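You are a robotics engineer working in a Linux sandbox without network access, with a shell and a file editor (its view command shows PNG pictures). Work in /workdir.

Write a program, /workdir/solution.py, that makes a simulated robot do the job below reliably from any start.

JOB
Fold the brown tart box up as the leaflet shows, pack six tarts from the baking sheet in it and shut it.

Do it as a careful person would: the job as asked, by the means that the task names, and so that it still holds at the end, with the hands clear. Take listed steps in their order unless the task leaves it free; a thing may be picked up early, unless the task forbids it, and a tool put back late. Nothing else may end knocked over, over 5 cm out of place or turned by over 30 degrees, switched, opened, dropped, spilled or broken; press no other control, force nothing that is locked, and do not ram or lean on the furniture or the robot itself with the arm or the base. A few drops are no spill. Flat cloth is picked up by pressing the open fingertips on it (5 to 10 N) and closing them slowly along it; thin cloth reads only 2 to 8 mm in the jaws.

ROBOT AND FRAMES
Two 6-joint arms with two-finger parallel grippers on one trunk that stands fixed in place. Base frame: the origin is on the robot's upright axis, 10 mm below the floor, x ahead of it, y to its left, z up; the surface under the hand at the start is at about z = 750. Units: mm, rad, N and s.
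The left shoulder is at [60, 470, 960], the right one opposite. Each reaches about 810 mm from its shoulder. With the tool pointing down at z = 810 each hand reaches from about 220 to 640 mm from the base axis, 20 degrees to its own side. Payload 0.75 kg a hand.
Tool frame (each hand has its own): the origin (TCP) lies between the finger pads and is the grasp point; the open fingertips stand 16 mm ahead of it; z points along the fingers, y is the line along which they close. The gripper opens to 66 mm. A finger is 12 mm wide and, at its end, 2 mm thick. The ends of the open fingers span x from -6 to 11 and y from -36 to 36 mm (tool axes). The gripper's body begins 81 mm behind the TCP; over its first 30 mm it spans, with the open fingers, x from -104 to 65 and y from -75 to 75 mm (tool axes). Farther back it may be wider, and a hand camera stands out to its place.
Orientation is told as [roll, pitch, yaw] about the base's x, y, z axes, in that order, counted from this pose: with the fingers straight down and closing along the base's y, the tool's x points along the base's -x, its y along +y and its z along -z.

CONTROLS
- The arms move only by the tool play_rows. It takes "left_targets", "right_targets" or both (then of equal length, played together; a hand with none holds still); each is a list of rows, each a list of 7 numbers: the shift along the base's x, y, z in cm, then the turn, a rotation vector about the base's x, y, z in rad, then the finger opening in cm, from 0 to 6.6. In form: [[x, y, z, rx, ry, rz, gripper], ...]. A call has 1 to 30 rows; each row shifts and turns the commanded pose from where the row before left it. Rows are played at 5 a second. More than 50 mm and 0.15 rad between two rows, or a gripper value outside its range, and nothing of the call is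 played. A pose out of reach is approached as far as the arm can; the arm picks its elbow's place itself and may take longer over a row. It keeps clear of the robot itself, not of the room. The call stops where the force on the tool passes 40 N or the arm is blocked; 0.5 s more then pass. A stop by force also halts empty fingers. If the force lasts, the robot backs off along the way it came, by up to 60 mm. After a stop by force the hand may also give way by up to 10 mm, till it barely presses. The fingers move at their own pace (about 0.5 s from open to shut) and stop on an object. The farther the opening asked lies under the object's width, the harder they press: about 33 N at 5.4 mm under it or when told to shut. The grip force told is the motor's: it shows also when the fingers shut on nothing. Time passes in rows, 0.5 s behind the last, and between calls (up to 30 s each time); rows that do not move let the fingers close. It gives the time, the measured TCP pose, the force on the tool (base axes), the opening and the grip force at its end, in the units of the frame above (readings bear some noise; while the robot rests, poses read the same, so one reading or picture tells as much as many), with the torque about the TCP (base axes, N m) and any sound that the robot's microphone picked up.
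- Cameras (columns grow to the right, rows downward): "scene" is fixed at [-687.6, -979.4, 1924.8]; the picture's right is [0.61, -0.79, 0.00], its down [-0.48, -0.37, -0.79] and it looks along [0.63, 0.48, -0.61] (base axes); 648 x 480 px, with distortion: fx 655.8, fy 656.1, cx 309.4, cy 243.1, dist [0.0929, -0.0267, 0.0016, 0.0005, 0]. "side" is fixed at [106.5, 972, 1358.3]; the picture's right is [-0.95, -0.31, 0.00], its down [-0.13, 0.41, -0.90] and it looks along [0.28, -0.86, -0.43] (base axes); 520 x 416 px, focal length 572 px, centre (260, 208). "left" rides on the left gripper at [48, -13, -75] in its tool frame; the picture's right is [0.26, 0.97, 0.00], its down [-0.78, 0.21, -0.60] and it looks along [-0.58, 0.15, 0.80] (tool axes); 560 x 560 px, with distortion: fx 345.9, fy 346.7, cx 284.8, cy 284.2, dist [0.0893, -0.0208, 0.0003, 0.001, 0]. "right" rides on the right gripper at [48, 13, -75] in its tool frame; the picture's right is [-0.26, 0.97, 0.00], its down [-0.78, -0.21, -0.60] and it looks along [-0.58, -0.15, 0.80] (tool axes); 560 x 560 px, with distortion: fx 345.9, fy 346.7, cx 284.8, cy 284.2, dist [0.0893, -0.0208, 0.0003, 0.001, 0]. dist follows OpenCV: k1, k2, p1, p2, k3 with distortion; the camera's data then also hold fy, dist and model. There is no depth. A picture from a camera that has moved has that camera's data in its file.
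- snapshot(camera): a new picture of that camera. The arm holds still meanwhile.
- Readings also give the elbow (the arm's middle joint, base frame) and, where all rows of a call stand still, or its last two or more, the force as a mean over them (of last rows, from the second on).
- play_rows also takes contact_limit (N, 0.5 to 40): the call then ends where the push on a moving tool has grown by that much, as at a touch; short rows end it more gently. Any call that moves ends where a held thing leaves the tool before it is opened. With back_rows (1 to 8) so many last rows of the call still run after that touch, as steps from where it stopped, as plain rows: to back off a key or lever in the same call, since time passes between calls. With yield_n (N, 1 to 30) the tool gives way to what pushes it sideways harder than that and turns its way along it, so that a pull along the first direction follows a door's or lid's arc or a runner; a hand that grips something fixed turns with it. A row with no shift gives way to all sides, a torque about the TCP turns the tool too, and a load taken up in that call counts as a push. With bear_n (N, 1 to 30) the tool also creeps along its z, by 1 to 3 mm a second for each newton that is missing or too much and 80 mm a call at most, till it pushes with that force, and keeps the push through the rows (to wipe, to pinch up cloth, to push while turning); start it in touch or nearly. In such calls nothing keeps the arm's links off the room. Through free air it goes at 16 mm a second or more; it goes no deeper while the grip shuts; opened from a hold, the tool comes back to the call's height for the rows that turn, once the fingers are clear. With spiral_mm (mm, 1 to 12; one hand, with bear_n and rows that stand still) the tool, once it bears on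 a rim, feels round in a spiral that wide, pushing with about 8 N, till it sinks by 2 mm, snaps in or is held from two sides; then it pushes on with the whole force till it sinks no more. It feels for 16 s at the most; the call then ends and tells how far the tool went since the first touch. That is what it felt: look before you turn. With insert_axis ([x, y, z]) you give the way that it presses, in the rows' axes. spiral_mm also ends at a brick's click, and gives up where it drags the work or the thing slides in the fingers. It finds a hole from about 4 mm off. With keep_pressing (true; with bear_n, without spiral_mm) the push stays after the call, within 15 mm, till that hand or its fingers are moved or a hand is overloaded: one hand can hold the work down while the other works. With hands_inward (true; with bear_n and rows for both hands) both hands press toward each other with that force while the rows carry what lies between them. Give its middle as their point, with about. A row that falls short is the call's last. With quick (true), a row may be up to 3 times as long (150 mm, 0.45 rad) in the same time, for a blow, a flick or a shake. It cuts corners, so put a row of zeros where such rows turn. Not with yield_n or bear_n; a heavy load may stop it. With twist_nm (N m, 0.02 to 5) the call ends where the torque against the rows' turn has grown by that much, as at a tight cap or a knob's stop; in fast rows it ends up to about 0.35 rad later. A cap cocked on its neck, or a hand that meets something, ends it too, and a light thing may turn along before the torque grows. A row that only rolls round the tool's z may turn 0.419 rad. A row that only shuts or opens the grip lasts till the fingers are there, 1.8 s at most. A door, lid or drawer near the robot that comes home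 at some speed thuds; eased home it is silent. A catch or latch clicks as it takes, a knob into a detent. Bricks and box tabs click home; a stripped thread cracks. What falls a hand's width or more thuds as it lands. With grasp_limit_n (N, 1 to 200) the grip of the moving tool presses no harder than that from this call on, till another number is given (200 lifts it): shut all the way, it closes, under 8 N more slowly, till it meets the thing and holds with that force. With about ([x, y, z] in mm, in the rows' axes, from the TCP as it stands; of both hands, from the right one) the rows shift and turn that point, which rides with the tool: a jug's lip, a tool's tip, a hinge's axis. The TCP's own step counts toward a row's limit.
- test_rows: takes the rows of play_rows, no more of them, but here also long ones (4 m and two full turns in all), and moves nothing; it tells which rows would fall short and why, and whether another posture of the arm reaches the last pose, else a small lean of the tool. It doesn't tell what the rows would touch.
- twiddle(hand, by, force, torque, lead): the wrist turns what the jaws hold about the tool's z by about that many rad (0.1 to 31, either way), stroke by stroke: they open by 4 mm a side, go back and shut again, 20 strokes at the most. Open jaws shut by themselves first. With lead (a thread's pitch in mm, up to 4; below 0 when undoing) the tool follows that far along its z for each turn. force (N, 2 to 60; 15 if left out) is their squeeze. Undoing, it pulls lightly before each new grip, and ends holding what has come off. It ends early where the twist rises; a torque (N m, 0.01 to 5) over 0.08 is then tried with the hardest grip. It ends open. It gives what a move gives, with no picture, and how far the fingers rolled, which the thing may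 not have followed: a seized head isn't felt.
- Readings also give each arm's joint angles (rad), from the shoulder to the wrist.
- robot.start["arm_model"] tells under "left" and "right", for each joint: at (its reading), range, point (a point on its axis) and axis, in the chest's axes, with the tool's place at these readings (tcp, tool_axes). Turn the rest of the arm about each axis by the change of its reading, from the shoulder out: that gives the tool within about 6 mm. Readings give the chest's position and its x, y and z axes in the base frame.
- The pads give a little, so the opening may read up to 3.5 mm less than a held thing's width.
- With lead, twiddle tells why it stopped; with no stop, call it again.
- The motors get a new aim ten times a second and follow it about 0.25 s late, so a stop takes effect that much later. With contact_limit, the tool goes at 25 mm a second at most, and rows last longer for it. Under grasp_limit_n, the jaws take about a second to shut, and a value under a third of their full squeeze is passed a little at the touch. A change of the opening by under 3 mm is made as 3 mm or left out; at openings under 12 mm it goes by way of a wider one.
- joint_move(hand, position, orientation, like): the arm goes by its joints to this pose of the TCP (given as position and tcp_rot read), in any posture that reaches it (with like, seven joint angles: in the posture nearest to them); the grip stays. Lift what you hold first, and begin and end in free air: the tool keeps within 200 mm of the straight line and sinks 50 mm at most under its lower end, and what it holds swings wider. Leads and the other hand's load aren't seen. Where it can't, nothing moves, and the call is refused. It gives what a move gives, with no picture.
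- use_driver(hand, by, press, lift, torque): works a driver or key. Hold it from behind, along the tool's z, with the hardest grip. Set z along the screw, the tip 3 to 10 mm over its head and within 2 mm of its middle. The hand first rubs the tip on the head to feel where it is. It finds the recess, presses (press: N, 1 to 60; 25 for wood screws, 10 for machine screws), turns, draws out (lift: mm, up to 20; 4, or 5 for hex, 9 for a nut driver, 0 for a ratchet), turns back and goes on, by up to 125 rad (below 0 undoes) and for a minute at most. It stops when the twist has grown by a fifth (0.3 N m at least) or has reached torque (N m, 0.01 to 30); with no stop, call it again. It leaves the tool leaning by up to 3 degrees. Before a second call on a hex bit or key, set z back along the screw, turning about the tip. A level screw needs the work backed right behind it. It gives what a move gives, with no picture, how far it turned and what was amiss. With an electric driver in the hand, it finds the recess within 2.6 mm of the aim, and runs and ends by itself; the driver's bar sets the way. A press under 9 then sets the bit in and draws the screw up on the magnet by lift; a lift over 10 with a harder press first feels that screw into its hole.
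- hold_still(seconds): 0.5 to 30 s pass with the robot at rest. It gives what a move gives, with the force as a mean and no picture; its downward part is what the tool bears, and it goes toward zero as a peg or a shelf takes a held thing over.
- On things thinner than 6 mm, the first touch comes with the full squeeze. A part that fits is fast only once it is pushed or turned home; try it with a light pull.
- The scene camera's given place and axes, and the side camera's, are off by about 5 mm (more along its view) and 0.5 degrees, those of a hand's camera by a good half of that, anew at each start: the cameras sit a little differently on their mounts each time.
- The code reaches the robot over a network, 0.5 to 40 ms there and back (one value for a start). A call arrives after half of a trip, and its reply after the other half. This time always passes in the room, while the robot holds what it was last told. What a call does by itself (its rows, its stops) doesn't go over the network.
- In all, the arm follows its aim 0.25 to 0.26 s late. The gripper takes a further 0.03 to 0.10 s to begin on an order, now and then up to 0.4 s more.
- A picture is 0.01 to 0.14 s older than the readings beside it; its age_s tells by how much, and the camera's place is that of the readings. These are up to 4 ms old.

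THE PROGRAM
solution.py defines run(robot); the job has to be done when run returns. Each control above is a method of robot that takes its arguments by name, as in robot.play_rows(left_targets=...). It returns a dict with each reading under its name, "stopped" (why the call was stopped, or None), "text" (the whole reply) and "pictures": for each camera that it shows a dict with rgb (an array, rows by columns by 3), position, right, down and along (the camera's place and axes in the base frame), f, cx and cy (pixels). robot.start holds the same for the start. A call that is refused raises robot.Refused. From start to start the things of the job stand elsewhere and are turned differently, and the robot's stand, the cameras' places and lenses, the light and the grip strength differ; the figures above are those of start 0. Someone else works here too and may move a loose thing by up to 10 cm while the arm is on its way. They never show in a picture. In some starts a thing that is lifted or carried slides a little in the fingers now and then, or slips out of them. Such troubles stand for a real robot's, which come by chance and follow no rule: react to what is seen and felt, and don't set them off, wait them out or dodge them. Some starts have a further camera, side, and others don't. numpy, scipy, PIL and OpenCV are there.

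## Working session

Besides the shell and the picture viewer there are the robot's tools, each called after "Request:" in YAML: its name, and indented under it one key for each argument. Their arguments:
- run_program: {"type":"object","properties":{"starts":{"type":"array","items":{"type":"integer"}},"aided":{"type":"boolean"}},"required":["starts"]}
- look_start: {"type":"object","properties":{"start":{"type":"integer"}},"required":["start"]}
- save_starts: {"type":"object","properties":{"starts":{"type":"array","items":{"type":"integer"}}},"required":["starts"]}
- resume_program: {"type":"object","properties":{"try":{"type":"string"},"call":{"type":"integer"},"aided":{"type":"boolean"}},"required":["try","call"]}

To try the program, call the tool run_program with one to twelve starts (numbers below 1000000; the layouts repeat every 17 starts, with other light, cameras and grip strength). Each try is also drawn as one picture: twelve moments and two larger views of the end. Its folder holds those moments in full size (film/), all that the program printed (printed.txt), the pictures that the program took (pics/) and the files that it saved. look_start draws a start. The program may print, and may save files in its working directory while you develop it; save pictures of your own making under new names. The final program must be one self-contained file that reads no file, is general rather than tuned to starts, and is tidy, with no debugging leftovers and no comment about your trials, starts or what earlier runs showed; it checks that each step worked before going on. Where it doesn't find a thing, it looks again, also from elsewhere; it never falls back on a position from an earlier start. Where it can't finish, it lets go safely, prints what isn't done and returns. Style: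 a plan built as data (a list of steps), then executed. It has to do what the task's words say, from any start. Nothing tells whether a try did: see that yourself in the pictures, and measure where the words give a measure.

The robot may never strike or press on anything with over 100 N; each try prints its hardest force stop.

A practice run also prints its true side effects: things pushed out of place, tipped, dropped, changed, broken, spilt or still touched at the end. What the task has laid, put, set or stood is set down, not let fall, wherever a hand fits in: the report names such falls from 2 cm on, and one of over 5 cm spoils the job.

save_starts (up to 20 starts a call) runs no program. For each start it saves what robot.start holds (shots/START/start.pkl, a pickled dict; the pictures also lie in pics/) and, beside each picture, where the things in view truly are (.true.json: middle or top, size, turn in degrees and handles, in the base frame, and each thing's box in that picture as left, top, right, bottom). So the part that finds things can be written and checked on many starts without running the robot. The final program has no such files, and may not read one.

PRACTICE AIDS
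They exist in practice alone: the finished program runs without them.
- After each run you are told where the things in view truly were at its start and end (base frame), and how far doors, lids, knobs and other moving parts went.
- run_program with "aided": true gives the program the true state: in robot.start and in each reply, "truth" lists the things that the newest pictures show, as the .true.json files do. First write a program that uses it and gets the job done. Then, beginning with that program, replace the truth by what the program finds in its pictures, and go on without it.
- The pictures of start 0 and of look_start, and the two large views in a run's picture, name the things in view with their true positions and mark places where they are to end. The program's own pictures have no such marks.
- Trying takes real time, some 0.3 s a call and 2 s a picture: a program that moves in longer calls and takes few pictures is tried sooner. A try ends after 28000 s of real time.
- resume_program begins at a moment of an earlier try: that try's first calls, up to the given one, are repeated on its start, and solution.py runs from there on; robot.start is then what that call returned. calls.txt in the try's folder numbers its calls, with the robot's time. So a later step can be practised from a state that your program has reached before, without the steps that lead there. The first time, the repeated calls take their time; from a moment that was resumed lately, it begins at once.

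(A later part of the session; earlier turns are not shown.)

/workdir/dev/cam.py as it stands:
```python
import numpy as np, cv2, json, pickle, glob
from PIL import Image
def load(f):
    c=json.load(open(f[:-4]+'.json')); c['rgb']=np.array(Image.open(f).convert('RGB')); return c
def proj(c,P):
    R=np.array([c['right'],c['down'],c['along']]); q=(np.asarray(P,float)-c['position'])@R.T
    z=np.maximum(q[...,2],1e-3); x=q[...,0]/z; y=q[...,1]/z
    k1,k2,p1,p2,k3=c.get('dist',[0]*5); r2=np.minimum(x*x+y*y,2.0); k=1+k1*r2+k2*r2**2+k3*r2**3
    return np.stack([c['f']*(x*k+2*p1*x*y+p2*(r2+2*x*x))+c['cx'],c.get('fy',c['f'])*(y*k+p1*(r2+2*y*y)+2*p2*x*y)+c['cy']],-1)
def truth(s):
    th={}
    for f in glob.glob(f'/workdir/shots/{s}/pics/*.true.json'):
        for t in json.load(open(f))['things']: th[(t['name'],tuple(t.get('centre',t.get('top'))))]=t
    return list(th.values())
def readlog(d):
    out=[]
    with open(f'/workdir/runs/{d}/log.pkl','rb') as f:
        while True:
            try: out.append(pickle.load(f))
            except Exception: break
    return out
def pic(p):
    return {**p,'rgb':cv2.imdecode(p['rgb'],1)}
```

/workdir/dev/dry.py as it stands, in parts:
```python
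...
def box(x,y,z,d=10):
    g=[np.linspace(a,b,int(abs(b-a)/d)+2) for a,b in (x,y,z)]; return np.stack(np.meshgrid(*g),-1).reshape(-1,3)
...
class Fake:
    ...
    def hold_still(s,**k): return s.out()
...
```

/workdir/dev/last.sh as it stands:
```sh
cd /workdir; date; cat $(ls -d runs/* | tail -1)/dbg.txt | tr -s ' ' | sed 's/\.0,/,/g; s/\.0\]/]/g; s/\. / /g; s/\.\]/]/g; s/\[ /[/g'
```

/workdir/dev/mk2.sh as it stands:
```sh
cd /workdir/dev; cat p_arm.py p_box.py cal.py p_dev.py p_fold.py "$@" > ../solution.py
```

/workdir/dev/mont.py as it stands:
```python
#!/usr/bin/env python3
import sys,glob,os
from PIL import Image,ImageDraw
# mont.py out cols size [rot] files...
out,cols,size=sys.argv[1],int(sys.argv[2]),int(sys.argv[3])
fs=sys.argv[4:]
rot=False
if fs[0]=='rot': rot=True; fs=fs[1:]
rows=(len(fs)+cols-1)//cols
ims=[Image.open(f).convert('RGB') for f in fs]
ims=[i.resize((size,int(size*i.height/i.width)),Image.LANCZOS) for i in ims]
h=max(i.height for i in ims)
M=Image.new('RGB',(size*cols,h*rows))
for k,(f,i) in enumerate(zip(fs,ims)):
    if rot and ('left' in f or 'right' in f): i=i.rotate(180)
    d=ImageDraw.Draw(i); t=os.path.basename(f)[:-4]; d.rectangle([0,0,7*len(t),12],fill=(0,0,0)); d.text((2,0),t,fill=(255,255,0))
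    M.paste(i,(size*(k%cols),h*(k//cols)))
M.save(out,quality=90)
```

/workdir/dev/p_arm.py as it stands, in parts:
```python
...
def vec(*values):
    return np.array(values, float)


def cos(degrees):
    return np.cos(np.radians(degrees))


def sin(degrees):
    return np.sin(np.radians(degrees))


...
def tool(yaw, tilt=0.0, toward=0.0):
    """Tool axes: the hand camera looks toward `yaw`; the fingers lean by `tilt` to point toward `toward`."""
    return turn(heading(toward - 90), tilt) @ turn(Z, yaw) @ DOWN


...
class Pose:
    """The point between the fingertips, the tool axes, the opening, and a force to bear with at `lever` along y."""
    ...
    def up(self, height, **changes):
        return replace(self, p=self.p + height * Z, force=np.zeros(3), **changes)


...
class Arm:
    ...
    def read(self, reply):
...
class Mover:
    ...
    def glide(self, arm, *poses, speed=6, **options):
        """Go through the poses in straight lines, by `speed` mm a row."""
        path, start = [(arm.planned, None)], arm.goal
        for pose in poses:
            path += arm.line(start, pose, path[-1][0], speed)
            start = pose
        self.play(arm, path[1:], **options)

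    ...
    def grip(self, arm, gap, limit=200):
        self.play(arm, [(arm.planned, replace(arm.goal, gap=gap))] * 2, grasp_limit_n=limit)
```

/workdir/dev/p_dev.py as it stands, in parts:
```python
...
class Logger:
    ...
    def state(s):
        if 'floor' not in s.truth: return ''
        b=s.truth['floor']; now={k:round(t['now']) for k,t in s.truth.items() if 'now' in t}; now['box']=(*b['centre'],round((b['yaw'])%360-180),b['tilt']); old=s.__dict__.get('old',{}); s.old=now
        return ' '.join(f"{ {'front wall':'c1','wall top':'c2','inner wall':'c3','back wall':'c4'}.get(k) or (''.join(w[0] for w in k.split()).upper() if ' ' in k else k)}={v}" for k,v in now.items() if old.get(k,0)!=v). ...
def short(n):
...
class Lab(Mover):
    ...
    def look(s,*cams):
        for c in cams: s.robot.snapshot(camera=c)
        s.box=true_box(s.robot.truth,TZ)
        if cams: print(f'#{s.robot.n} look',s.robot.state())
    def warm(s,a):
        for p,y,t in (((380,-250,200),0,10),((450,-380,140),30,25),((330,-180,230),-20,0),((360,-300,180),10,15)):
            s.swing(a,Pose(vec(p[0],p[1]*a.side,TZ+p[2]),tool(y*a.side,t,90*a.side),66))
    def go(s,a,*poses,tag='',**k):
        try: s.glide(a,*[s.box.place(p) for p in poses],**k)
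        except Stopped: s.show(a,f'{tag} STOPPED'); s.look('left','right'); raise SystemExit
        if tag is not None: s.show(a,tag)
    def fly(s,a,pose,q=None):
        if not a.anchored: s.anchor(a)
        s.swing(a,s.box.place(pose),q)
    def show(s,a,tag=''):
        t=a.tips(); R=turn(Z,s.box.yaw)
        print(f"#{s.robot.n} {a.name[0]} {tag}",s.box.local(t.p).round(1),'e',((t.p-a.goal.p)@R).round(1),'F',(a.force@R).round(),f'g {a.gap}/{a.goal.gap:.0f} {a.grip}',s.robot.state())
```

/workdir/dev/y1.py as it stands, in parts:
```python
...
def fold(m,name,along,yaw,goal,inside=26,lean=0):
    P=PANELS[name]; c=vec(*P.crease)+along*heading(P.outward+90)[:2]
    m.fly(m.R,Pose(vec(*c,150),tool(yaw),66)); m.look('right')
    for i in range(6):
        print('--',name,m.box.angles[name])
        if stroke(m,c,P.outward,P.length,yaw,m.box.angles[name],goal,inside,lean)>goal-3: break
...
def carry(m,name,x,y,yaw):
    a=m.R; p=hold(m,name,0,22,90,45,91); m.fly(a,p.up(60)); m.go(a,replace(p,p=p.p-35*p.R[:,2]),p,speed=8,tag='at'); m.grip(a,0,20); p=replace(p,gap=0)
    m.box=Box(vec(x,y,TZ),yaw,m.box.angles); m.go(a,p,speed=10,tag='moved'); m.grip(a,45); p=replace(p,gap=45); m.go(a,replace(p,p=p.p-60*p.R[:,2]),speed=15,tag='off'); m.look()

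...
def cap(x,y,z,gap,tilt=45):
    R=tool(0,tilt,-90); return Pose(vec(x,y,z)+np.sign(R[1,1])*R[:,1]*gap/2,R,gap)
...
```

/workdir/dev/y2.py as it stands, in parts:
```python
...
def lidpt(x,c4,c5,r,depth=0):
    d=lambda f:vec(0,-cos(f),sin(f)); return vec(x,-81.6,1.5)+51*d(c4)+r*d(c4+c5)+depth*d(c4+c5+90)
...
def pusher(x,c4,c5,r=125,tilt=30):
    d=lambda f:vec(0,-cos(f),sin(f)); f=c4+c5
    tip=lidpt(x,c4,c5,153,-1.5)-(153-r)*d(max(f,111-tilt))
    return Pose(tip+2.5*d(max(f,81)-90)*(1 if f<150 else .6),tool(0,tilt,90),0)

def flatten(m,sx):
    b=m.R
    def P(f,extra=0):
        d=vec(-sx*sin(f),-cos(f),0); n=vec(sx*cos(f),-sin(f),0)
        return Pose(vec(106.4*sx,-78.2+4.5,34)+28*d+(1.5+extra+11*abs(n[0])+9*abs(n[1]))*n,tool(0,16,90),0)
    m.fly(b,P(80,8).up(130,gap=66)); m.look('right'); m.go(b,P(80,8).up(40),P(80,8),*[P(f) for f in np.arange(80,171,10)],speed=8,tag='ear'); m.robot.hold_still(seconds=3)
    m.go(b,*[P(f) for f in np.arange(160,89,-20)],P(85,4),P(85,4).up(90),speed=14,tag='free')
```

View /workdir/pics/b.jpg

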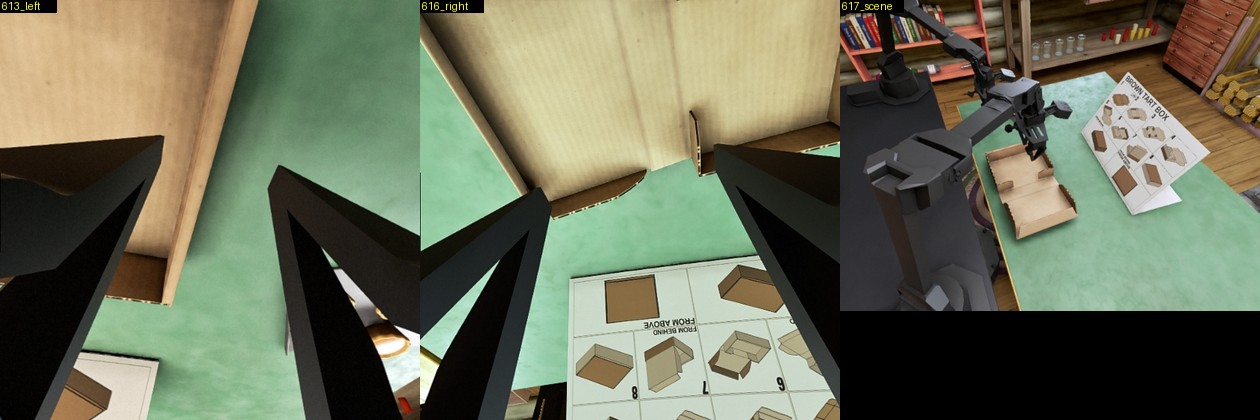

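```bash
cd /workdir; cat > dev/x18.py <<'EOF'
def run(robot):
    m=Lab(robot); m.warm(m.R); m.warm(m.L); a,b=m.L,m.R
    m.fly(m.R,Pose(vec(0,-150,170),tool(0),66)); m.look('right'); m.look('scene')
    h=Pose(vec(-50,78.5,18),tool(0),40); m.fly(a,h.up(90)); m.go(a,h,speed=10,tag=None); m.grip(a,0); m.show(a,'holds')
    def w(f,gap): return Pose(lidpt(102.2,f,0,70,22),tool(90,f-40,-90),gap)
    p=w(12,40); q=replace(p,p=p.p-60*p.R[:,2]); m.fly(b,q.up(40)); m.look('right'); m.go(b,q,p,speed=10,tag='at'); m.grip(b,0,12)
    for F in ((20,30,40),(50,60,70)): m.go(b,*[w(f,0) for f in F],speed=8,tag=str(F[-1]))
    m.robot.hold_still(seconds=3); m.go(b,*[w(f,0) for f in (60,50,38)],speed=8,tag='back'); m.grip(b,36); p=w(38,36)
    m.go(b,replace(p,p=p.p-70*p.R[:,2]),speed=12,tag='off'); m.glide(b,b.goal.up(50),speed=20); m.look('right','scene')
    m.grip(a,40); m.go(a,h.up(70),speed=15); m.look('left')
    s=Pose(vec(-45,72.5,56),tool(0,45,-90),0); m.fly(a,s.up(40)); m.go(a,s.up(3),replace(s,force=-12*Z),tag='horn')
    x=30; f=m.box.angles['back wall']; p=pusher(x,f,0); q=replace(p,p=p.p-25*Y); m.fly(b,q.up(90)); m.go(b,q,p,speed=10,tag='behind')
    for C in (((45,0),(55,0),(65,3)),((78,5),(88,8)),((89,20),(89,32)),((89,40),(89,50)),((88,60),(86,68)),((85,74),(85,78)),((86,83),)): m.go(b,*[pusher(x,*c) for c in C],speed=8,tag=str(C[-1]))
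    m.look('scene'); m.go(a,replace(s,p=s.p+vec(0,15,8)),replace(s,p=s.p+vec(0,110,70),gap=66),speed=12,tag='away'); m.look('left')
    p=pusher(x,90,90); m.go(b,pusher(x,89,87),p,speed=4,tag='shut'); m.go(b,replace(p,force=-12*Z),speed=4,tag='press'); m.robot.hold_still(seconds=3); m.look('left')
    m.go(b,p.up(5),p.up(120),speed=10,tag='off'); m.robot.hold_still(seconds=5); m.look('left','scene')
EOF
sh dev/mk2.sh y1.py y2.py x18.py; python3 dev/dry.py 5 050_start5
```

```text
ok 54 calls 89 s
```

Request:
resume_program:
  try: "050_start5"
  call: 546
  aided: true

```text
start 5: the program ran to its end; ended at 1289 s after 54 calls; force stops 0; side effects: none; picture: runs/051_start5/film.png
truly, at the start (base frame, mm): brown tart box middle [398.0, -130.0, 742.0], turned -178.0 degrees; tart middle [463.0, 313.0, 754.0], turned 78.0 degrees; brown tart box inside top [398.0, -132.0, 743.0], turned -178.0 degrees; tart middle [568.0, 272.0, 754.0], turned 41.0 degrees; tart middle [594.0, 202.0, 754.0], turned -33.0 degrees; tart middle [543.0, 341.0, 754.0], turned 115.0 degrees; tart middle [515.0, 173.0, 754.0], turned -70.0 degrees; tart middle [489.0, 243.0, 754.0], turned 4.0 degrees; brown tart box front wall middle [395.0, -23.0, 742.0], turned to -0.0 degrees (shut 90.0, open 0.0); brown tart box wall top middle [394.0, 6.0, 742.0], turned to -0.0 degrees (shut 90.0, open 0.0); brown tart box inner wall middle [393.0, 34.0, 742.0], turned to -0.0 degrees (shut 90.0, open 0.0); brown tart box right front ear middle [263.0, -27.0, 742.0], turned to -0.0 degrees (shut 90.0, open 0.0); brown tart box right side middle [266.0, -134.0, 742.0], turned to 0.0 degrees (shut 90.0, open 0.0); baking sheet middle [529.0, 257.0, 745.0], turned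 20.0 degrees; brown tart box left front ear middle [527.0, -19.0, 742.0], turned to -0.0 degrees (shut 90.0, open 0.0); brown tart box left side middle [530.0, -126.0, 742.0], turned to 0.0 degrees (shut 90.0, open 0.0)
truly, at the end (base frame, mm): brown tart box middle [392.0, -58.0, 742.0], turned 180.0 degrees; tart middle [463.0, 313.0, 754.0], turned 78.0 degrees; brown tart box inside top [392.0, -60.0, 743.0], turned 180.0 degrees; tart middle [568.0, 272.0, 754.0], turned 41.0 degrees; tart middle [594.0, 202.0, 754.0], turned -33.0 degrees; tart middle [543.0, 341.0, 754.0], turned 115.0 degrees; tart middle [515.0, 173.0, 754.0], turned -70.0 degrees; tart middle [489.0, 243.0, 754.0], turned 4.0 degrees; brown tart box lid flap middle [391.0, -117.0, 921.0], turned to 98.7 degrees (shut 90.0, open 0.0); brown tart box wall top middle [392.0, 20.0, 792.0], turned to 94.8 degrees (shut 90.0, open 0.0); brown tart box left lid wing middle [493.0, -135.0, 854.0], turned to 90.1 degrees (shut 90.0, open 0.0); brown tart box lid middle [391.0, -155.0, 855.0], turned to 53.7 degrees (shut 90.0, open 0.0); brown tart box front wall middle [392.0, 24.0, 767.0], turned to 89.5 degrees (shut 90.0, open 0.0); brown tart box inner wall middle [392.0, 17.0, 767.0], turned to 84.4 degrees (shut 90.0, open 0.0); brown tart box left side middle [498.0, -59.0, 767.0], turned to 89.8 degrees (shut 90.0, open 0.0); brown tart box right lid wing middle [293.0, -134.0, 854.0], turned to 99.4 degrees (shut 90.0, open 0.0)
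truly, parts that move: brown tart box front wall turns from 90 (shut) to 0 (open) degrees: -0 at the start, -0 to 90.4 on the way, 89.5 at the end; brown tart box wall top turns from 90 (shut) to 0 (open) degrees: -0 at the start, -0 to 94.8 on the way, 94.8 at the end; brown tart box inner wall turns from 90 (shut) to 0 (open) degrees: -0 at the start, -0 to 96.2 on the way, 84.4 at the end; brown tart box right front ear turns from 90 (shut) to 0 (open) degrees: -0 at the start, -0 to -0 on the way, -0 at the end; brown tart box right side turns from 90 (shut) to 0 (open) degrees: 0 at the start, 0 to 90.1 on the way, 90.1 at the end; brown tart box left front ear turns from 90 (shut) to 0 (open) degrees: -0 at the start, -0 to 89.7 on the way, 89.6 at the end; brown tart box left side turns from 90 (shut) to 0 (open) degrees: 0 at the start, 0 to 89.8 on the way, 89.8 at the end; brown tart box right back ear turns from 90 (shut) to 0 (open) degrees: 80.5 at the start, 80.4 to 165 on the way, 95.1 at the end
```

```bash
cd /workdir; sh dev/last.sh; d=$(ls -d runs/* | tail -1); python3 dev/mont.py pics/b.jpg 3 420 $(ls $d/pics/*.png | tail -6)
```

```text
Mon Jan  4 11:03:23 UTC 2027
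#12 look c2=89 c1=89 c3=90 lid=-2 flap=100 NW=99 FW=90 NBE=95 c4=13 NS=90 FBE=94 FS=90 box=(390, -71, 742, -2, 0)
#13 look 
#16 l holds [-50.6 79.1 18.6] e [-0.6 0.6 0.6] F [0 2 3] g 8.4/0 32.9 c2=90 c1=90 box=(390, -69, 742, -2, 0)
#18 look FFE=90
#19 r at [102.9 -195.4 49.3] e [0.7 0 1.2] F [-8 -4 3] g 39.9/40 0.0 
#21 r 40 [102.9 -162.4 97 ] e [0.7 -2.3 0.9] F [-9 -6 0] g 2.1/0 14.7 c2=91 c3=89 lid=3 box=(390, -69, 743, -2, 1)
#22 r 70 [106 -108.3 126 ] e [3.8 -6 3.2] F [-13 -14 -2] g 2.1/0 13.8 c2=92 c3=88 lid=8 FW=89 box=(392, -68, 745, -1, 2)
#24 r back [103 -164.7 91.3] e [0.8 -1.3 -2 ] F [12 6 -3] g 2.1/0 14.5 lid=2 FW=90 box=(391, -68, 742, -2, 0)
#26 r off [101.8 -165.8 161 ] e [-0.4 0 -2.3] F [-0 -0 -5] g 36.1/36 0.0 lid=-1 box=(390, -68, 742, -2, 0)
#29 look 
#31 l [-51 79.2 85.2] e [-1 0.7 -2.8] F [0 -2 -6] g 40.3/40 0.1 c3=87
#32 look 
#34 l horn [-44.3 75.6 54.9] e [0.7 3.1 -1.1] F [-2 -0 14] g 0.0/0 23.5 c1=89
#36 r behind [30.2 -279.9 16.3] e [0.2 -1 -0.9] F [-6 -2 4] g 0.0/0 24.6 c2=93 c3=86
#37 r (65, 3) [30.5 -162.1 160.9] e [0.5 -2.2 -0 ] F [-3 -1 -5] g 0.0/0 24.9 c2=94 c1=90 c3=85 lid=8
#38 r (88, 8) [31.2 -75.7 177.6] e [1.2 -1.4 0.4] F [-8 -6 0] g 0.0/0 24.9 c2=95 c3=84 lid=9 box=(391, -68, 742, -2, 0)
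#39 r (89, 32) [33.8 -24.9 163.6] e [3.8 -3.4 1.9] F [-6 -7 1] g 0.0/0 24.1 lid=27
#40 r (89, 50) [33.7 7.1 140.1] e [3.7 -2.1 2.5] F [-7 -8 1] g 0.0/0 24.8 lid=45
#41 r (86, 68) [33.3 26.6 113.4] e [3.3 0.7 3.5] F [-7 -8 2] g 0.0/0 24.0 lid=61
#42 r (85, 78) [32.7 33.2 95.8] e [2.7 0.6 4.1] F [-6 -7 3] g 0.0/0 24.4 lid=69
#43 r (86, 83) [33 37.2 84.2] e [3 0.2 5 ] F [-6 -6 3] g 0.0/0 24.2 lid=75
#44 look 
#45 l away [-43.6 183.8 126.5] e [1.4 1.3 0.5] F [6 -5 -4] g 65.5/66 0.1 flap=99 c4=91 box=(391, -65, 742, -2, 0)
#46 look 
#47 r shut [32.8 43.7 60.2] e [2.8 0.3 4.7] F [-6 -7 5] g 0.0/0 24.7 lid=87 box=(393, -60, 742, -1, 0)
#48 r press [31.9 39.6 49 ] e [1.9 -3.8 -6.5] F [1 -0 7] g 0.0/0 24.1 lid=93 c4=90 box=(392, -62, 742, -1, 0)
#50 look 
#51 r off [28.5 43.3 173 ] e [-1.5 -0.1 -2.5] F [1 1 -6] g 0.0/0 24.5 lid=54 box=(392, -58, 742, 0, 0)
#54 look 
```

View /workdir/pics/b.jpg

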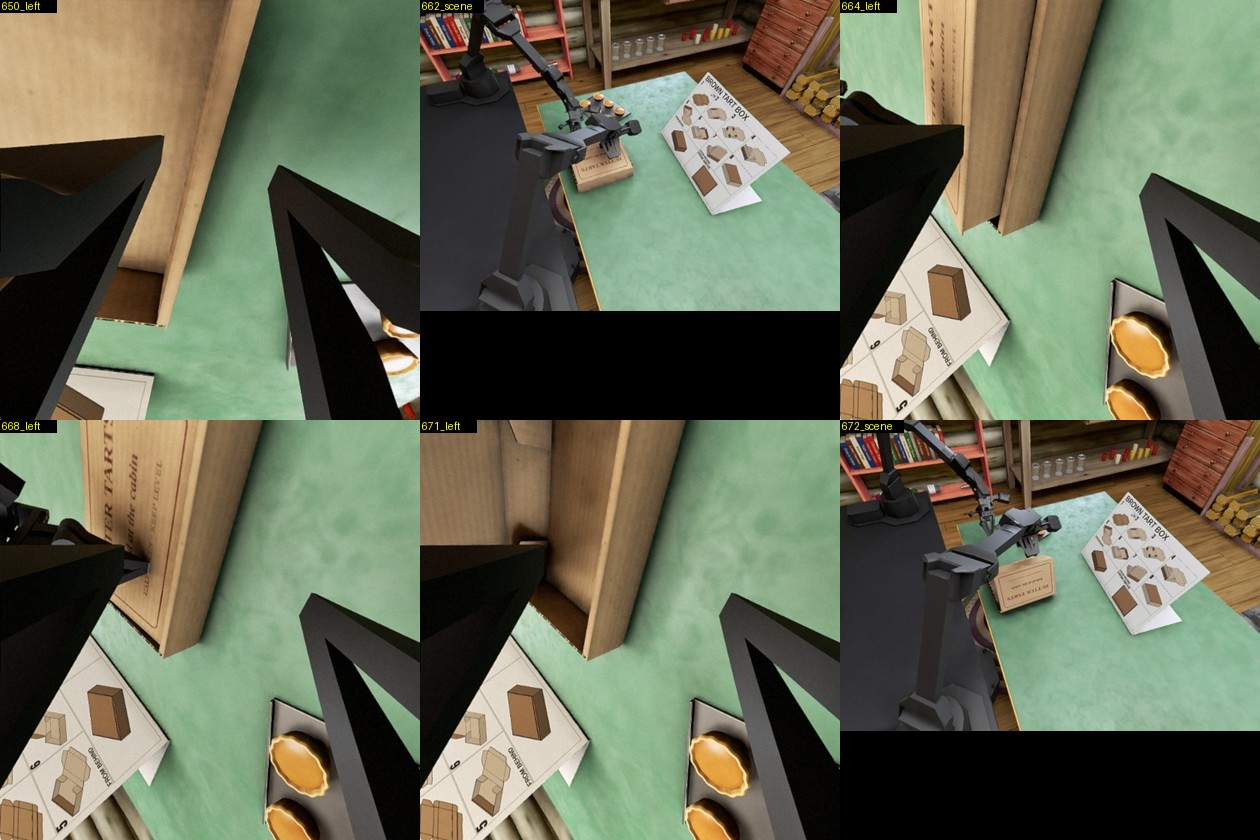

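```bash
cd /workdir; cat >> dev/y2.py <<'EOF'
def raise_back(m):
    a,b=m.L,m.R
    h=Pose(vec(-50,78.5,18),tool(0),40); m.fly(a,h.up(90)); m.go(a,h,speed=10,tag=None); m.grip(a,0); m.show(a,'holds')
    for sx in (1,-1): flatten(m,sx)
    def w(f,gap): return Pose(lidpt(102.2,f,0,70,22),tool(90,f-40,-90),gap)
    p=w(0,40); q=replace(p,p=p.p-60*p.R[:,2]); m.fly(b,q.up(40)); m.look('right'); m.go(b,q,p,speed=10,tag='at'); m.grip(b,0,12)
    for F in ((10,20,30,40),(50,60,70)): m.go(b,*[w(f,0) for f in F],speed=8,tag=str(F[-1]))
    m.robot.hold_still(seconds=3); m.go(b,*[w(f,0) for f in (60,50,36)],speed=8,tag='back'); m.grip(b,36); p=w(36,36)
    m.go(b,replace(p,p=p.p-70*p.R[:,2]),speed=12,tag='off'); m.glide(b,b.goal.up(50),speed=20); m.look('right','scene')
    m.grip(a,40); m.go(a,h.up(70),speed=15); m.look('left')
def tucker(x,phi,flap,r=126,d=28,off=0,press=0):
    A=lidpt(x,90,90-phi,r,-1.5); e=lambda f:vec(0,cos(f),sin(f)); B=lidpt(x,90,90-phi,153)+d*e(phi-flap)+(1.5+off)*e(phi-flap+90)
    v=B-A; return Pose((A+B)/2,tool(0,np.degrees(np.arctan2(-v[2],v[1])),-90),np.linalg.norm(v))
def shut(m,f=30):
    a,b=m.L,m.R
    s=Pose(vec(-45,76,56),tool(0,45,-90),0); m.fly(a,s.up(40)); m.go(a,s.up(3),replace(s,force=-12*Z),tag='horn')
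    x=55; p=pusher(x,f-8,0); q=replace(p,p=p.p-25*Y); m.fly(b,q.up(130)); m.go(b,q,p,speed=10,tag='behind')
    for C in (((35,0),(45,0),(55,0),(65,3)),((78,5),(88,8),(89,20),(89,32)),((89,42),(90,52),(90,59))): m.go(b,*[pusher(x,*c) for c in C],speed=8,tag=str(C[-1]))
    m.go(a,replace(s,p=s.p+vec(0,8,6)),replace(s,p=s.p+vec(0,90,40),gap=66),speed=12,tag='away')
    m.go(b,pusher(x,90,69,110),speed=6,tag='low'); m.look('left'); f=m.box.angles['flap']; xl=-55
    t=tucker(xl,21,f,off=6); m.go(a,replace(t,p=t.p+vec(0,80,40)),t.up(25),t,speed=10,tag='over'); m.go(a,tucker(xl,19,f+5),tag='on')
    k=Pose(vec(-20,-84,33),tool(0,35,90),0); m.glide(b,b.goal.up(20)); m.go(b,replace(k,p=vec(40,-100,100)),replace(k,p=k.p-12*Y),k,speed=10,tag='back')
    m.go(a,tucker(xl,19,80),tucker(xl,19,90),tucker(xl,19,103),speed=4,tag='tucked'); m.look('left')
    m.go(a,tucker(xl,12,102,d=24),speed=4,tag='in'); m.look('left')
    def top(phi,press=0): t=lidpt(xl,90,90-phi,132,-1.5); return replace(cap(xl,t[1],t[2],66,32),force=-press*Z)
    m.go(a,top(11),top(5),top(0),speed=4,tag='shut'); m.go(a,top(-1,3),speed=4,tag='press'); m.robot.hold_still(seconds=3)
    m.go(b,replace(k,p=k.p-15*Y),replace(k,p=k.p+vec(0,-60,120),gap=66),speed=12,tag='off')
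    m.go(a,top(0).up(8),replace(top(0),p=top(0).p+vec(0,60,100)),speed=8,tag='off'); m.look('left','right'); m.robot.hold_still(seconds=30); m.look('left','right','scene')
EOF
cat > dev/x17.py <<'EOF'
def run(robot):
    m=Lab(robot); m.warm(m.R); m.warm(m.L); a,b=m.L,m.R
    m.fly(m.R,Pose(vec(0,0,150),tool(90),66)); m.look('right')
    carry(m,'near side',390,-60,0)
    fold(m,'far wing',0,90,168,48); fold(m,'near wing',0,90,168,48)
    m.fly(m.R,Pose(vec(0,-150,170),tool(0),66)); m.look('right')
    raise_back(m); shut(m)
EOF
sh dev/mk2.sh y1.py y2.py x17.py; BOX=390,-60,0 python3 dev/dry.py 5 047_start5
```

```text
call 49 hands 15 mm apart (array([  30.,  -75., -117.]), array([  4.29,  75.  , -81.  ]))
call 51 hands 18 mm apart (array([  -4.29,  -75.  , -135.  ]), array([-30.,  75., -81.]))
call 78 hands 22 mm apart (array([-106. ,  -22. , -106.8]), array([ 12.86,  75.  , -81.  ]))
ok 96 calls 181 s
```

Request:
resume_program:
  try: "047_start5"
  call: 454
  aided: true

```text
start 5: the program ran to its end; ended at 1220 s after 96 calls; force stops 0; side effects: none; picture: runs/052_start5/film.png
truly, at the start (base frame, mm): brown tart box middle [398.0, -130.0, 742.0], turned -178.0 degrees; tart middle [463.0, 313.0, 754.0], turned 78.0 degrees; brown tart box inside top [398.0, -132.0, 743.0], turned -178.0 degrees; tart middle [568.0, 272.0, 754.0], turned 41.0 degrees; tart middle [594.0, 202.0, 754.0], turned -33.0 degrees; tart middle [543.0, 341.0, 754.0], turned 115.0 degrees; tart middle [515.0, 173.0, 754.0], turned -70.0 degrees; tart middle [489.0, 243.0, 754.0], turned 4.0 degrees; brown tart box front wall middle [395.0, -23.0, 742.0], turned to -0.0 degrees (shut 90.0, open 0.0); brown tart box wall top middle [394.0,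 6.0, 742.0], turned to -0.0 degrees (shut 90.0, open 0.0); brown tart box inner wall middle [393.0, 34.0, 742.0], turned to -0.0 degrees (shut 90.0, open 0.0); brown tart box right front ear middle [263.0, -27.0, 742.0], turned to -0.0 degrees (shut 90.0, open 0.0); brown tart box right side middle [266.0, -134.0, 742.0], turned to 0.0 degrees (shut 90.0, open 0.0); baking sheet middle [529.0, 257.0, 745.0], turned 20.0 degrees; brown tart box left front ear middle [527.0, -19.0, 742.0], turned to -0.0 degrees (shut 90.0, open 0.0); brown tart box left side middle [530.0, -126.0, 742.0], turned to 0.0 degrees (shut 90.0, open 0.0)
truly, at the end (base frame, mm): brown tart box middle [384.0, -25.0, 742.0], turned 175.0 degrees; tart middle [463.0, 313.0, 754.0], turned 78.0 degrees; brown tart box inside top [384.0, -27.0, 743.0], turned 175.0 degrees; tart middle [568.0, 272.0, 754.0], turned 41.0 degrees; tart middle [594.0, 202.0, 754.0], turned -33.0 degrees; tart middle [543.0, 341.0, 754.0], turned 115.0 degrees; tart middle [515.0, 173.0, 754.0], turned -70.0 degrees; tart middle [489.0, 243.0, 754.0], turned 4.0 degrees; brown tart box lid middle [374.0, -130.0, 856.0], turned to 48.3 degrees (shut 90.0, open 0.0); brown tart box lid flap middle [377.0, -103.0, 942.0], turned to 55.4 degrees (shut 90.0, open 0.0); brown tart box wall top middle [391.0, 53.0, 793.0], turned to 88.6 degrees (shut 90.0, open 0.0); brown tart box right front ear middle [314.0, 60.0, 767.0], turned to 89.6 degrees (shut 90.0, open 0.0); brown tart box front wall middle [392.0, 57.0, 767.0], turned to 89.4 degrees (shut 90.0, open 0.0); brown tart box inner wall middle [391.0, 49.0, 768.0], turned to 90.6 degrees (shut 90.0, open 0.0); brown tart box left lid wing middle [477.0, -120.0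, 857.0], turned to 89.9 degrees (shut 90.0, open 0.0); brown tart box right lid wing middle [276.0, -101.0, 857.0], turned to 96.2 degrees (shut 90.0, open 0.0)
truly, parts that move: brown tart box front wall turns from 90 (shut) to 0 (open) degrees: -0 at the start, -0 to 90.6 on the way, 89.4 at the end; brown tart box wall top turns from 90 (shut) to 0 (open) degrees: -0 at the start, -0 to 88.6 on the way, 88.6 at the end; brown tart box inner wall turns from 90 (shut) to 0 (open) degrees: -0 at the start, -0 to 96.3 on the way, 90.6 at the end; brown tart box right front ear turns from 90 (shut) to 0 (open) degrees: -0 at the start, -0 to 90.9 on the way, 89.6 at the end; brown tart box right side turns from 90 (shut) to 0 (open) degrees: 0 at the start, 0 to 89.8 on the way, 89.8 at the end; brown tart box left front ear turns from 90 (shut) to 0 (open) degrees: -0 at the start, -0 to 90 on the way, 89.6 at the end; brown tart box left side turns from 90 (shut) to 0 (open) degrees: 0 at the start, 0 to 89.8 on the way, 89.7 at the end; brown tart box left back ear turns from 90 (shut) to 0 (open) degrees: 80.6 at the start, 80.6 to 163.6 on the way, 94.5 at the end
```

```bash
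cd /workdir; sh dev/last.sh | tail -n +15; d=$(ls -d runs/* | tail -1); python3 dev/mont.py pics/b.jpg 4 400 $(ls $d/pics/*.png | tail -8)
```

```text
#36 r free [-86.5 -222.4 77.7] e [0.7 1.6 0 ] F [6 4 -5] g 65.9/66 0.0 NW=96 box=(389, -63, 742, -1, 0)
#38 look 
#41 l holds [-51.2 77.2 19.8] e [-1.2 -1.3 1.8] F [-3 4 3] g 8.4/0 32.9 c2=84
#43 look FFE=90
#44 r ear [89 -50.6 33.9] e [1.2 -2 -0.1] F [-10 -8 2] g 0.0/0 23.3 FBE=163
#46 r free [81.4 -92.7 124.8] e [1.6 -1.1 0.8] F [1 0 -5] g 0.0/0 22.5 FBE=94
#48 look NFE=90
#49 r ear [-84 -49 34.4] e [3.9 -0.4 0.4] F [-4 -6 2] g 0.0/0 25.8 NBE=165
#51 r free [-78.7 -91.3 124.2] e [1.2 0.2 0.2] F [1 1 -6] g 0.0/0 25.7 NBE=95
#53 look 
#54 r at [101 -201.9 24.6] e [-1.2 0.7 1.1] F [-7 -2 3] g 39.9/40 0.1 
#56 r 40 [105.4 -165.3 95.3] e [3.2 -5.2 -0.9] F [-9 -7 0] g 2.1/0 14.2 c2=87 c3=94 FW=89 lid=13 box=(391, -62, 746, -1, 3)
#57 r 70 [106.9 -109.3 123.3] e [4.7 -7 0.5] F [-12 -14 -1] g 2.1/0 14.4 lid=12 box=(391, -62, 744, 0, 2)
#59 r back [103.7 -167.1 91.3] e [1.5 -0.6 0.9] F [11 7 -3] g 2.1/0 14.4 c3=93 FW=90 lid=2 box=(390, -62, 743, -1, 1)
#61 r off [102.8 -171.7 161.4] e [0.6 -0.2 1.1] F [0 1 -6] g 36.1/36 0.1 lid=-1 box=(390, -62, 742, -1, 0)
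#64 look 
#66 l [-50.7 78.3 84.2] e [-0.7 -0.2 -3.8] F [1 -1 -6] g 40.3/40 0.0 c2=88 c3=92 c1=89
#67 look 
#69 l horn [-44.3 77.7 55.1] e [0.7 1.7 -0.9] F [-0 -0 15] g 0.0/0 23.8 
#71 r behind [55.1 -273.2 49.7] e [0.1 -3.8 1.2] F [-8 -4 4] g 0.0/0 24.6 c1=90
#72 r (65, 3) [56.1 -162.3 162.7] e [1.1 -2.3 1.8] F [-2 -2 -5] g 0.0/0 24.6 c3=91 lid=9 box=(391, -61, 742, 0, 0)
#73 r (89, 32) [58.9 -25.7 162.4] e [3.9 -4.2 0.7] F [-7 -7 1] g 0.0/0 24.3 lid=25 box=(391, -61, 743, 0, 1)
#74 r (90, 59) [58.2 20.2 121 ] e [3.2 -3.3 0.7] F [-7 -8 2] g 0.0/0 24.3 lid=56 box=(392, -61, 742, 0, 0)
#75 l away [-44.2 166.7 94.5] e [0.8 0.7 -1.5] F [7 -5 -6] g 65.9/66 0.0 c1=89 lid=54 box=(390, -53, 742, 0, 0)
#76 r low [54.6 21.3 97.9] e [-0.4 1.3 3.2] F [2 2 5] g 0.0/0 23.9 lid=64
#77 look 
#78 l over [-54 59.7 100 ] e [1 -1.1 4.2] F [1 -1 4] g 51.0/51 0.1 lid=67
#79 l on [-54.9 59.3 88 ] e [0.1 0.3 0.1] F [6 -9 -2] g 48.1/46 0.1 lid=71 flap=70 box=(390, -53, 742, -1, 0)
#81 r back [-21.1 -83.9 33.7] e [-1.1 0.1 0.7] F [-4 -5 3] g 0.0/0 24.2 c4=91
#82 l tucked [-52.4 54.2 84 ] e [2.6 1.9 -0.8] F [7 -7 -3] g 36.8/37 0.5 c4=89 lid=73 flap=95 box=(390, -53, 742, 0, 0)
#83 look 
#84 l in [-52.6 55.8 72.1] e [2.4 0.3 1.8] F [2 -1 4] g 34.0/35 1.4 
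#85 look 
#86 l shut [-52.9 74.7 48.9] e [2.1 -3.7 12.4] F [-3 6 16] g 66.1/66 0.6 c1=90 c4=90 NBE=92 flap=56 box=(388, -46, 742, -2, 0)
#87 l press [-52.4 74 48.5] e [2.6 -4.4 14.3] F [-3 6 20] g 66.1/66 0.1 c2=89 flap=55 box=(389, -47, 742, -2, 0)
#89 r off [-20.2 -144 153.4] e [-0.2 -0 0.4] F [0 0 -5] g 65.9/66 0.2 c1=91 c4=91 lid=84 flap=54 NFE=91
#90 l off [-53.7 139 135.1] e [1.3 0.6 -1.4] F [6 -7 -4] g 65.9/66 0.0 c1=89 lid=48 flap=55 NFE=90 box=(384, -25, 742, -5, 0)
#92 look 
#96 look 
```

View /workdir/pics/b.jpg

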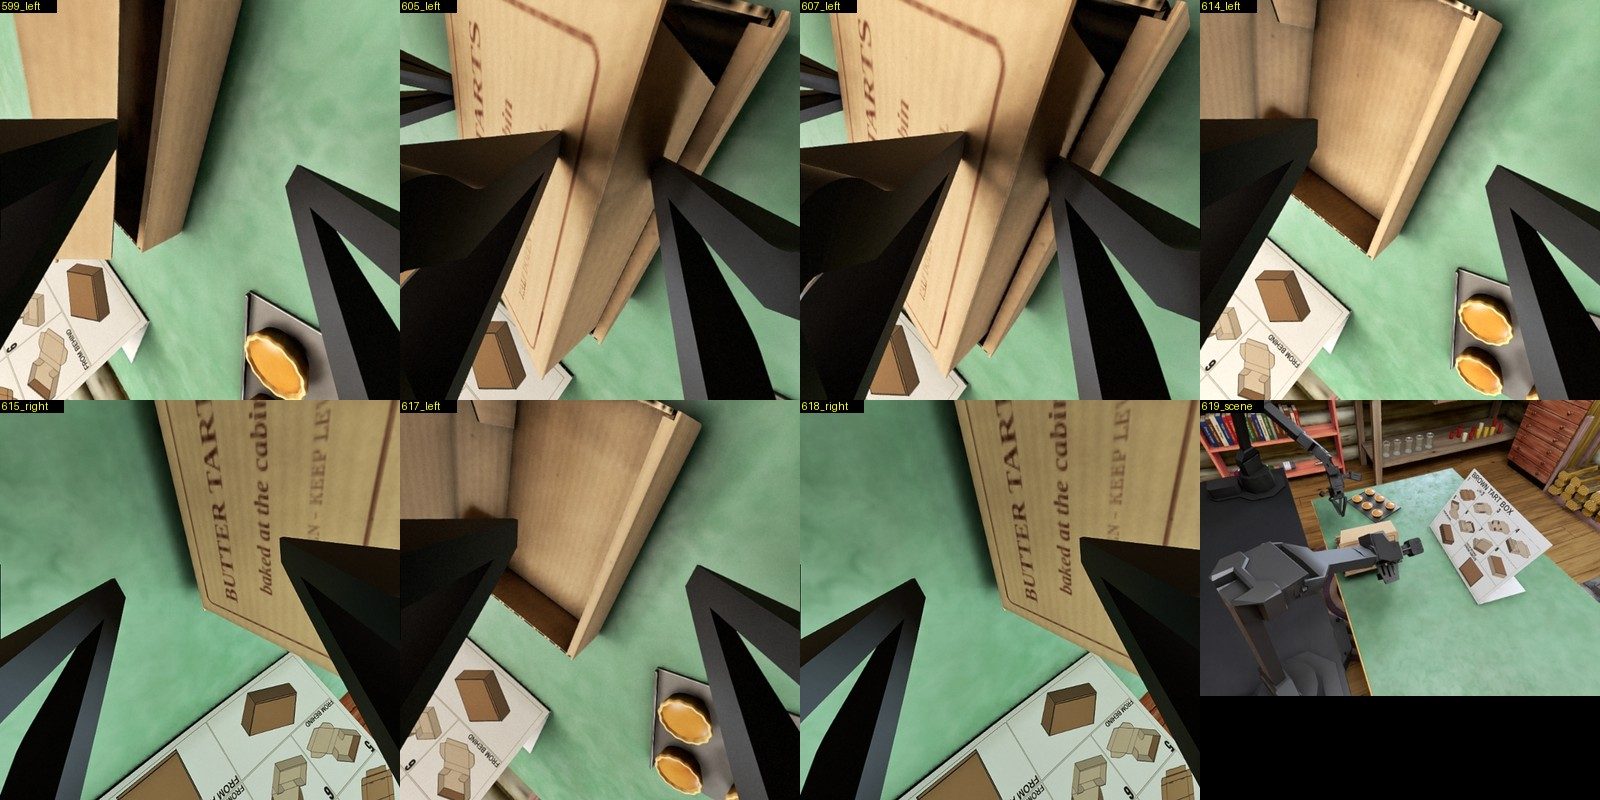

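```bash
cd /workdir; python3 - <<'EOF'
s=open('dev/y2.py').read()
s=s.replace("def shut(m,f=30):","def shut(m,again=False):")
s=s.replace("p=pusher(x,f-8,0);","p=pusher(x,*((45,42) if again else (22,0)));")
s=s.replace("((89,42),(90,52),(90,59))): m.go","((89,42),(90,52),(90,59))) if not again else (((60,50),(75,55),(88,60)),): m.go")
s=s.replace("Pose(vec(-20,-84,33),tool(0,35,90),0)","Pose(vec(xl,-85,14),tool(0,35,90),0)")
s=s.replace("xl=-55","xl=-50")
s=s.replace("m.go(a,tucker(xl,19,f+5),tag='on')","m.go(a,tucker(xl,20,f+5),tag='on')")
s=s.replace("tucker(xl,19,80),tucker(xl,19,90),tucker(xl,19,103),speed","tucker(xl,21,75),tucker(xl,22,90),tucker(xl,22,103),tucker(xl,20,116),speed").replace("tucker(xl,12,102,d=24)","tucker(xl,11,116,d=24)")
open('dev/y2.py','w').write(s)
EOF
cat > dev/x18.py <<'EOF'
def run(robot):
    m=Lab(robot); m.warm(m.R); m.warm(m.L); a,b=m.L,m.R
    m.look('scene'); shut(m,True)
EOF
sh dev/mk2.sh y1.py y2.py x18.py; python3 dev/dry.py 5 052_start5
```

```text
call 20 hands 12 mm apart (array([-106. ,  -22. , -106.8]), array([  4.29,  75.  , -81.  ]))
call 21 hands 19 mm apart (array([-30., -75., -81.]), array([ 65.,  25., -86.]))
call 22 hands 21 mm apart (array([-30., -75., -81.]), array([ 65.,  25., -68.]))
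ok 38 calls 71 s
```

Request:
resume_program:
  try: "052_start5"
  call: 550
  aided: true

```text
start 5: the program ran to its end; ended at 1290 s after 31 calls; force stops 1, the hardest at 40 N; side effects: butter tart broken; tart box is still touched; tart box inner is still touched; tart box flap is still touched; picture: runs/053_start5/film.png
truly, at the start (base frame, mm): brown tart box middle [398.0, -130.0, 742.0], turned -178.0 degrees; tart middle [463.0, 313.0, 754.0], turned 78.0 degrees; brown tart box inside top [398.0, -132.0, 743.0], turned -178.0 degrees; tart middle [568.0, 272.0, 754.0], turned 41.0 degrees; tart middle [594.0, 202.0, 754.0], turned -33.0 degrees; tart middle [543.0, 341.0, 754.0], turned 115.0 degrees; tart middle [515.0, 173.0, 754.0], turned -70.0 degrees; tart middle [489.0, 243.0, 754.0], turned 4.0 degrees; brown tart box front wall middle [395.0, -23.0, 742.0], turned to -0.0 degrees (shut 90.0, open 0.0); brown tart box wall top middle [394.0, 6.0, 742.0], turned to -0.0 degrees (shut 90.0, open 0.0); brown tart box inner wall middle [393.0, 34.0, 742.0], turned to -0.0 degrees (shut 90.0, open 0.0); brown tart box right front ear middle [263.0, -27.0, 742.0], turned to -0.0 degrees (shut 90.0, open 0.0); brown tart box right side middle [266.0, -134.0, 742.0], turned to 0.0 degrees (shut 90.0, open 0.0); baking sheet middle [529.0, 257.0, 745.0], turned 20.0 degrees; brown tart box left front ear middle [527.0, -19.0, 742.0], turned to -0.0 degrees (shut 90.0, open 0.0); brown tart box left side middle [530.0, -126.0, 742.0], turned to 0.0 degrees (shut 90.0, open 0.0)
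truly, at the end (base frame, mm): brown tart box middle [389.0, 247.0, 819.0], turned -163.0 degrees; tart middle [470.0, 320.0, 753.0], turned 76.0 degrees; brown tart box inside top [389.0, 248.0, 821.0], turned -163.0 degrees; tart middle [568.0, 276.0, 754.0], turned 40.0 degrees; tart middle [593.0, 206.0, 754.0], turned -34.0 degrees; tart middle [544.0, 346.0, 754.0], turned 114.0 degrees; tart middle [530.0, 209.0, 754.0], turned -103.0 degrees; tart middle [489.0, 249.0, 754.0], turned 3.0 degrees; brown tart box right front ear middle [301.0, 288.0, 760.0], turned to 89.6 degrees (shut 90.0, open 0.0); brown tart box inner wall middle [375.0, 308.0, 771.0], turned to 84.2 degrees (shut 90.0, open 0.0); brown tart box front wall middle [374.0, 313.0, 765.0], turned to 89.5 degrees (shut 90.0, open 0.0); brown tart box wall top middle [367.0, 330.0, 782.0], turned to 95.0 degrees (shut 90.0, open 0.0); brown tart box right side middle [280.0, 236.0, 823.0], turned to 90.1 degrees (shut 90.0, open 0.0); brown tart box right back ear middle [314.0, 202.0, 888.0], turned to 94.5 degrees (shut 90.0, open 0.0); brown tart box back wall middle [392.0, 207.0, 911.0], turned to 46.9 degrees (shut 90.0, open 0.0); brown tart box left side middle [482.0, 298.0, 843.0], turned to 90.7 degrees (shut 90.0, open 0.0)
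truly, parts that move: brown tart box front wall turns from 90 (shut) to 0 (open) degrees: -0 at the start, -0 to 90.6 on the way, 89.5 at the end; brown tart box wall top turns from 90 (shut) to 0 (open) degrees: -0 at the start, -0 to 95 on the way, 95 at the end; brown tart box inner wall turns from 90 (shut) to 0 (open) degrees: -0 at the start, -0 to 96.3 on the way, 84.2 at the end; brown tart box right front ear turns from 90 (shut) to 0 (open) degrees: -0 at the start, -0 to 89.6 on the way, 89.6 at the end; brown tart box right side turns from 90 (shut) to 0 (open) degrees: 0 at the start, 0 to 90.2 on the way, 90.1 at the end; brown tart box left front ear turns from 90 (shut) to 0 (open) degrees: -0 at the start, -0 to -0 on the way, -0 at the end; brown tart box left side turns from 90 (shut) to 0 (open) degrees: 0 at the start, 0 to 90.7 on the way, 90.7 at the end; brown tart box left back ear turns from 90 (shut) to 0 (open) degrees: 80.6 at the start, 80.6 to 163.6 on the way, 94 at the end
```

```bash
cd /workdir; sh dev/last.sh; d=$(ls -d runs/* | tail -1); python3 dev/mont.py pics/b.jpg 4 320 $(ls $d/pics/*.png | tail -8)
```

```text
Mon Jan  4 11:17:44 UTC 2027
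#11 look lid=48 flap=55 c2=89 c1=89 c3=91 FW=90 NW=96 c4=49 NS=90 NBE=89 FBE=90 box=(384, -25, 742, -5, 0)
#13 l horn [-45.3 77.6 55.1] e [-0.3 1.6 -0.9] F [0 -1 16] g 0.0/0 24.9 c3=90 FS=90
#15 r behind [55 -127.9 162.8] e [-0 0.3 0.6] F [-7 -5 0] g 0.0/0 25.2 c2=90 c3=89
#16 r (88, 60) [79.7 11.9 149.5] e [24.7 -8.6 27.4] F [-7 -16 17] g 0.0/0 25.4 lid=57 c2=94 c1=90 c3=85 FW=89 NW=94 box=(405, -7, 742, 10, 0)
#17 l away [-45.2 166.6 96.5] e [-0.2 0.6 0.5] F [6 -4 -5] g 65.9/66 0.1 lid=50 c2=95 c3=84 FW=90 NW=93 box=(417, 110, 755, 11, 6)
#18 r low [54.5 21 97.2] e [-0.5 0.9 2.5] F [2 2 3] g 0.0/0 26.1 lid=49 c4=50
#19 look 
#20 l over [-50.2 62.5 98.4] e [-0.2 0.4 0 ] F [1 -1 3] g 54.0/53 0.0 lid=44 c4=43 NBE=94 box=(406, 211, 758, 18, 7)
#21 l on [-50.5 60.3 93 ] e [-0.5 -0.1 0.6] F [6 -8 -3] g 47.9/49 0.1 
#23 r back [-51.2 -85.6 15.1] e [-1.2 -0.6 1.1] F [-8 -7 3] g 0.0/0 25.8 
#24 l tucked [-50.1 49.6 86.8] e [-0.1 1 -0.1] F [0 -0 3] g 33.0/32 0.1 
#25 look 
#26 l in [-50.7 53.6 70.5] e [-0.7 0.8 2.4] F [5 -4 -4] g 29.8/30 0.0 box=(406, 212, 757, 18, 8)
#27 look 
#28 l shut [-47.4 74.3 48.2] e [2.6 -4.1 11.7] F [-9 8 31] g 63.8/66 0.0 c4=47 FBE=94 FS=91 box=(388, 248, 819, 17, 57)
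#29 TEXT stopped in row 1 (left hand): the force on the tool passed its limit at 40 N (the readings are from after the stop); the commanded pose is now the mea
#29 l press STOPPED [-47.3 73.9 48.3] e [0 0 0] F [-2 1 4] g 63.6/64 0.1 box=(389, 247, 819, 17, 57)
#31 look NFE=90
```

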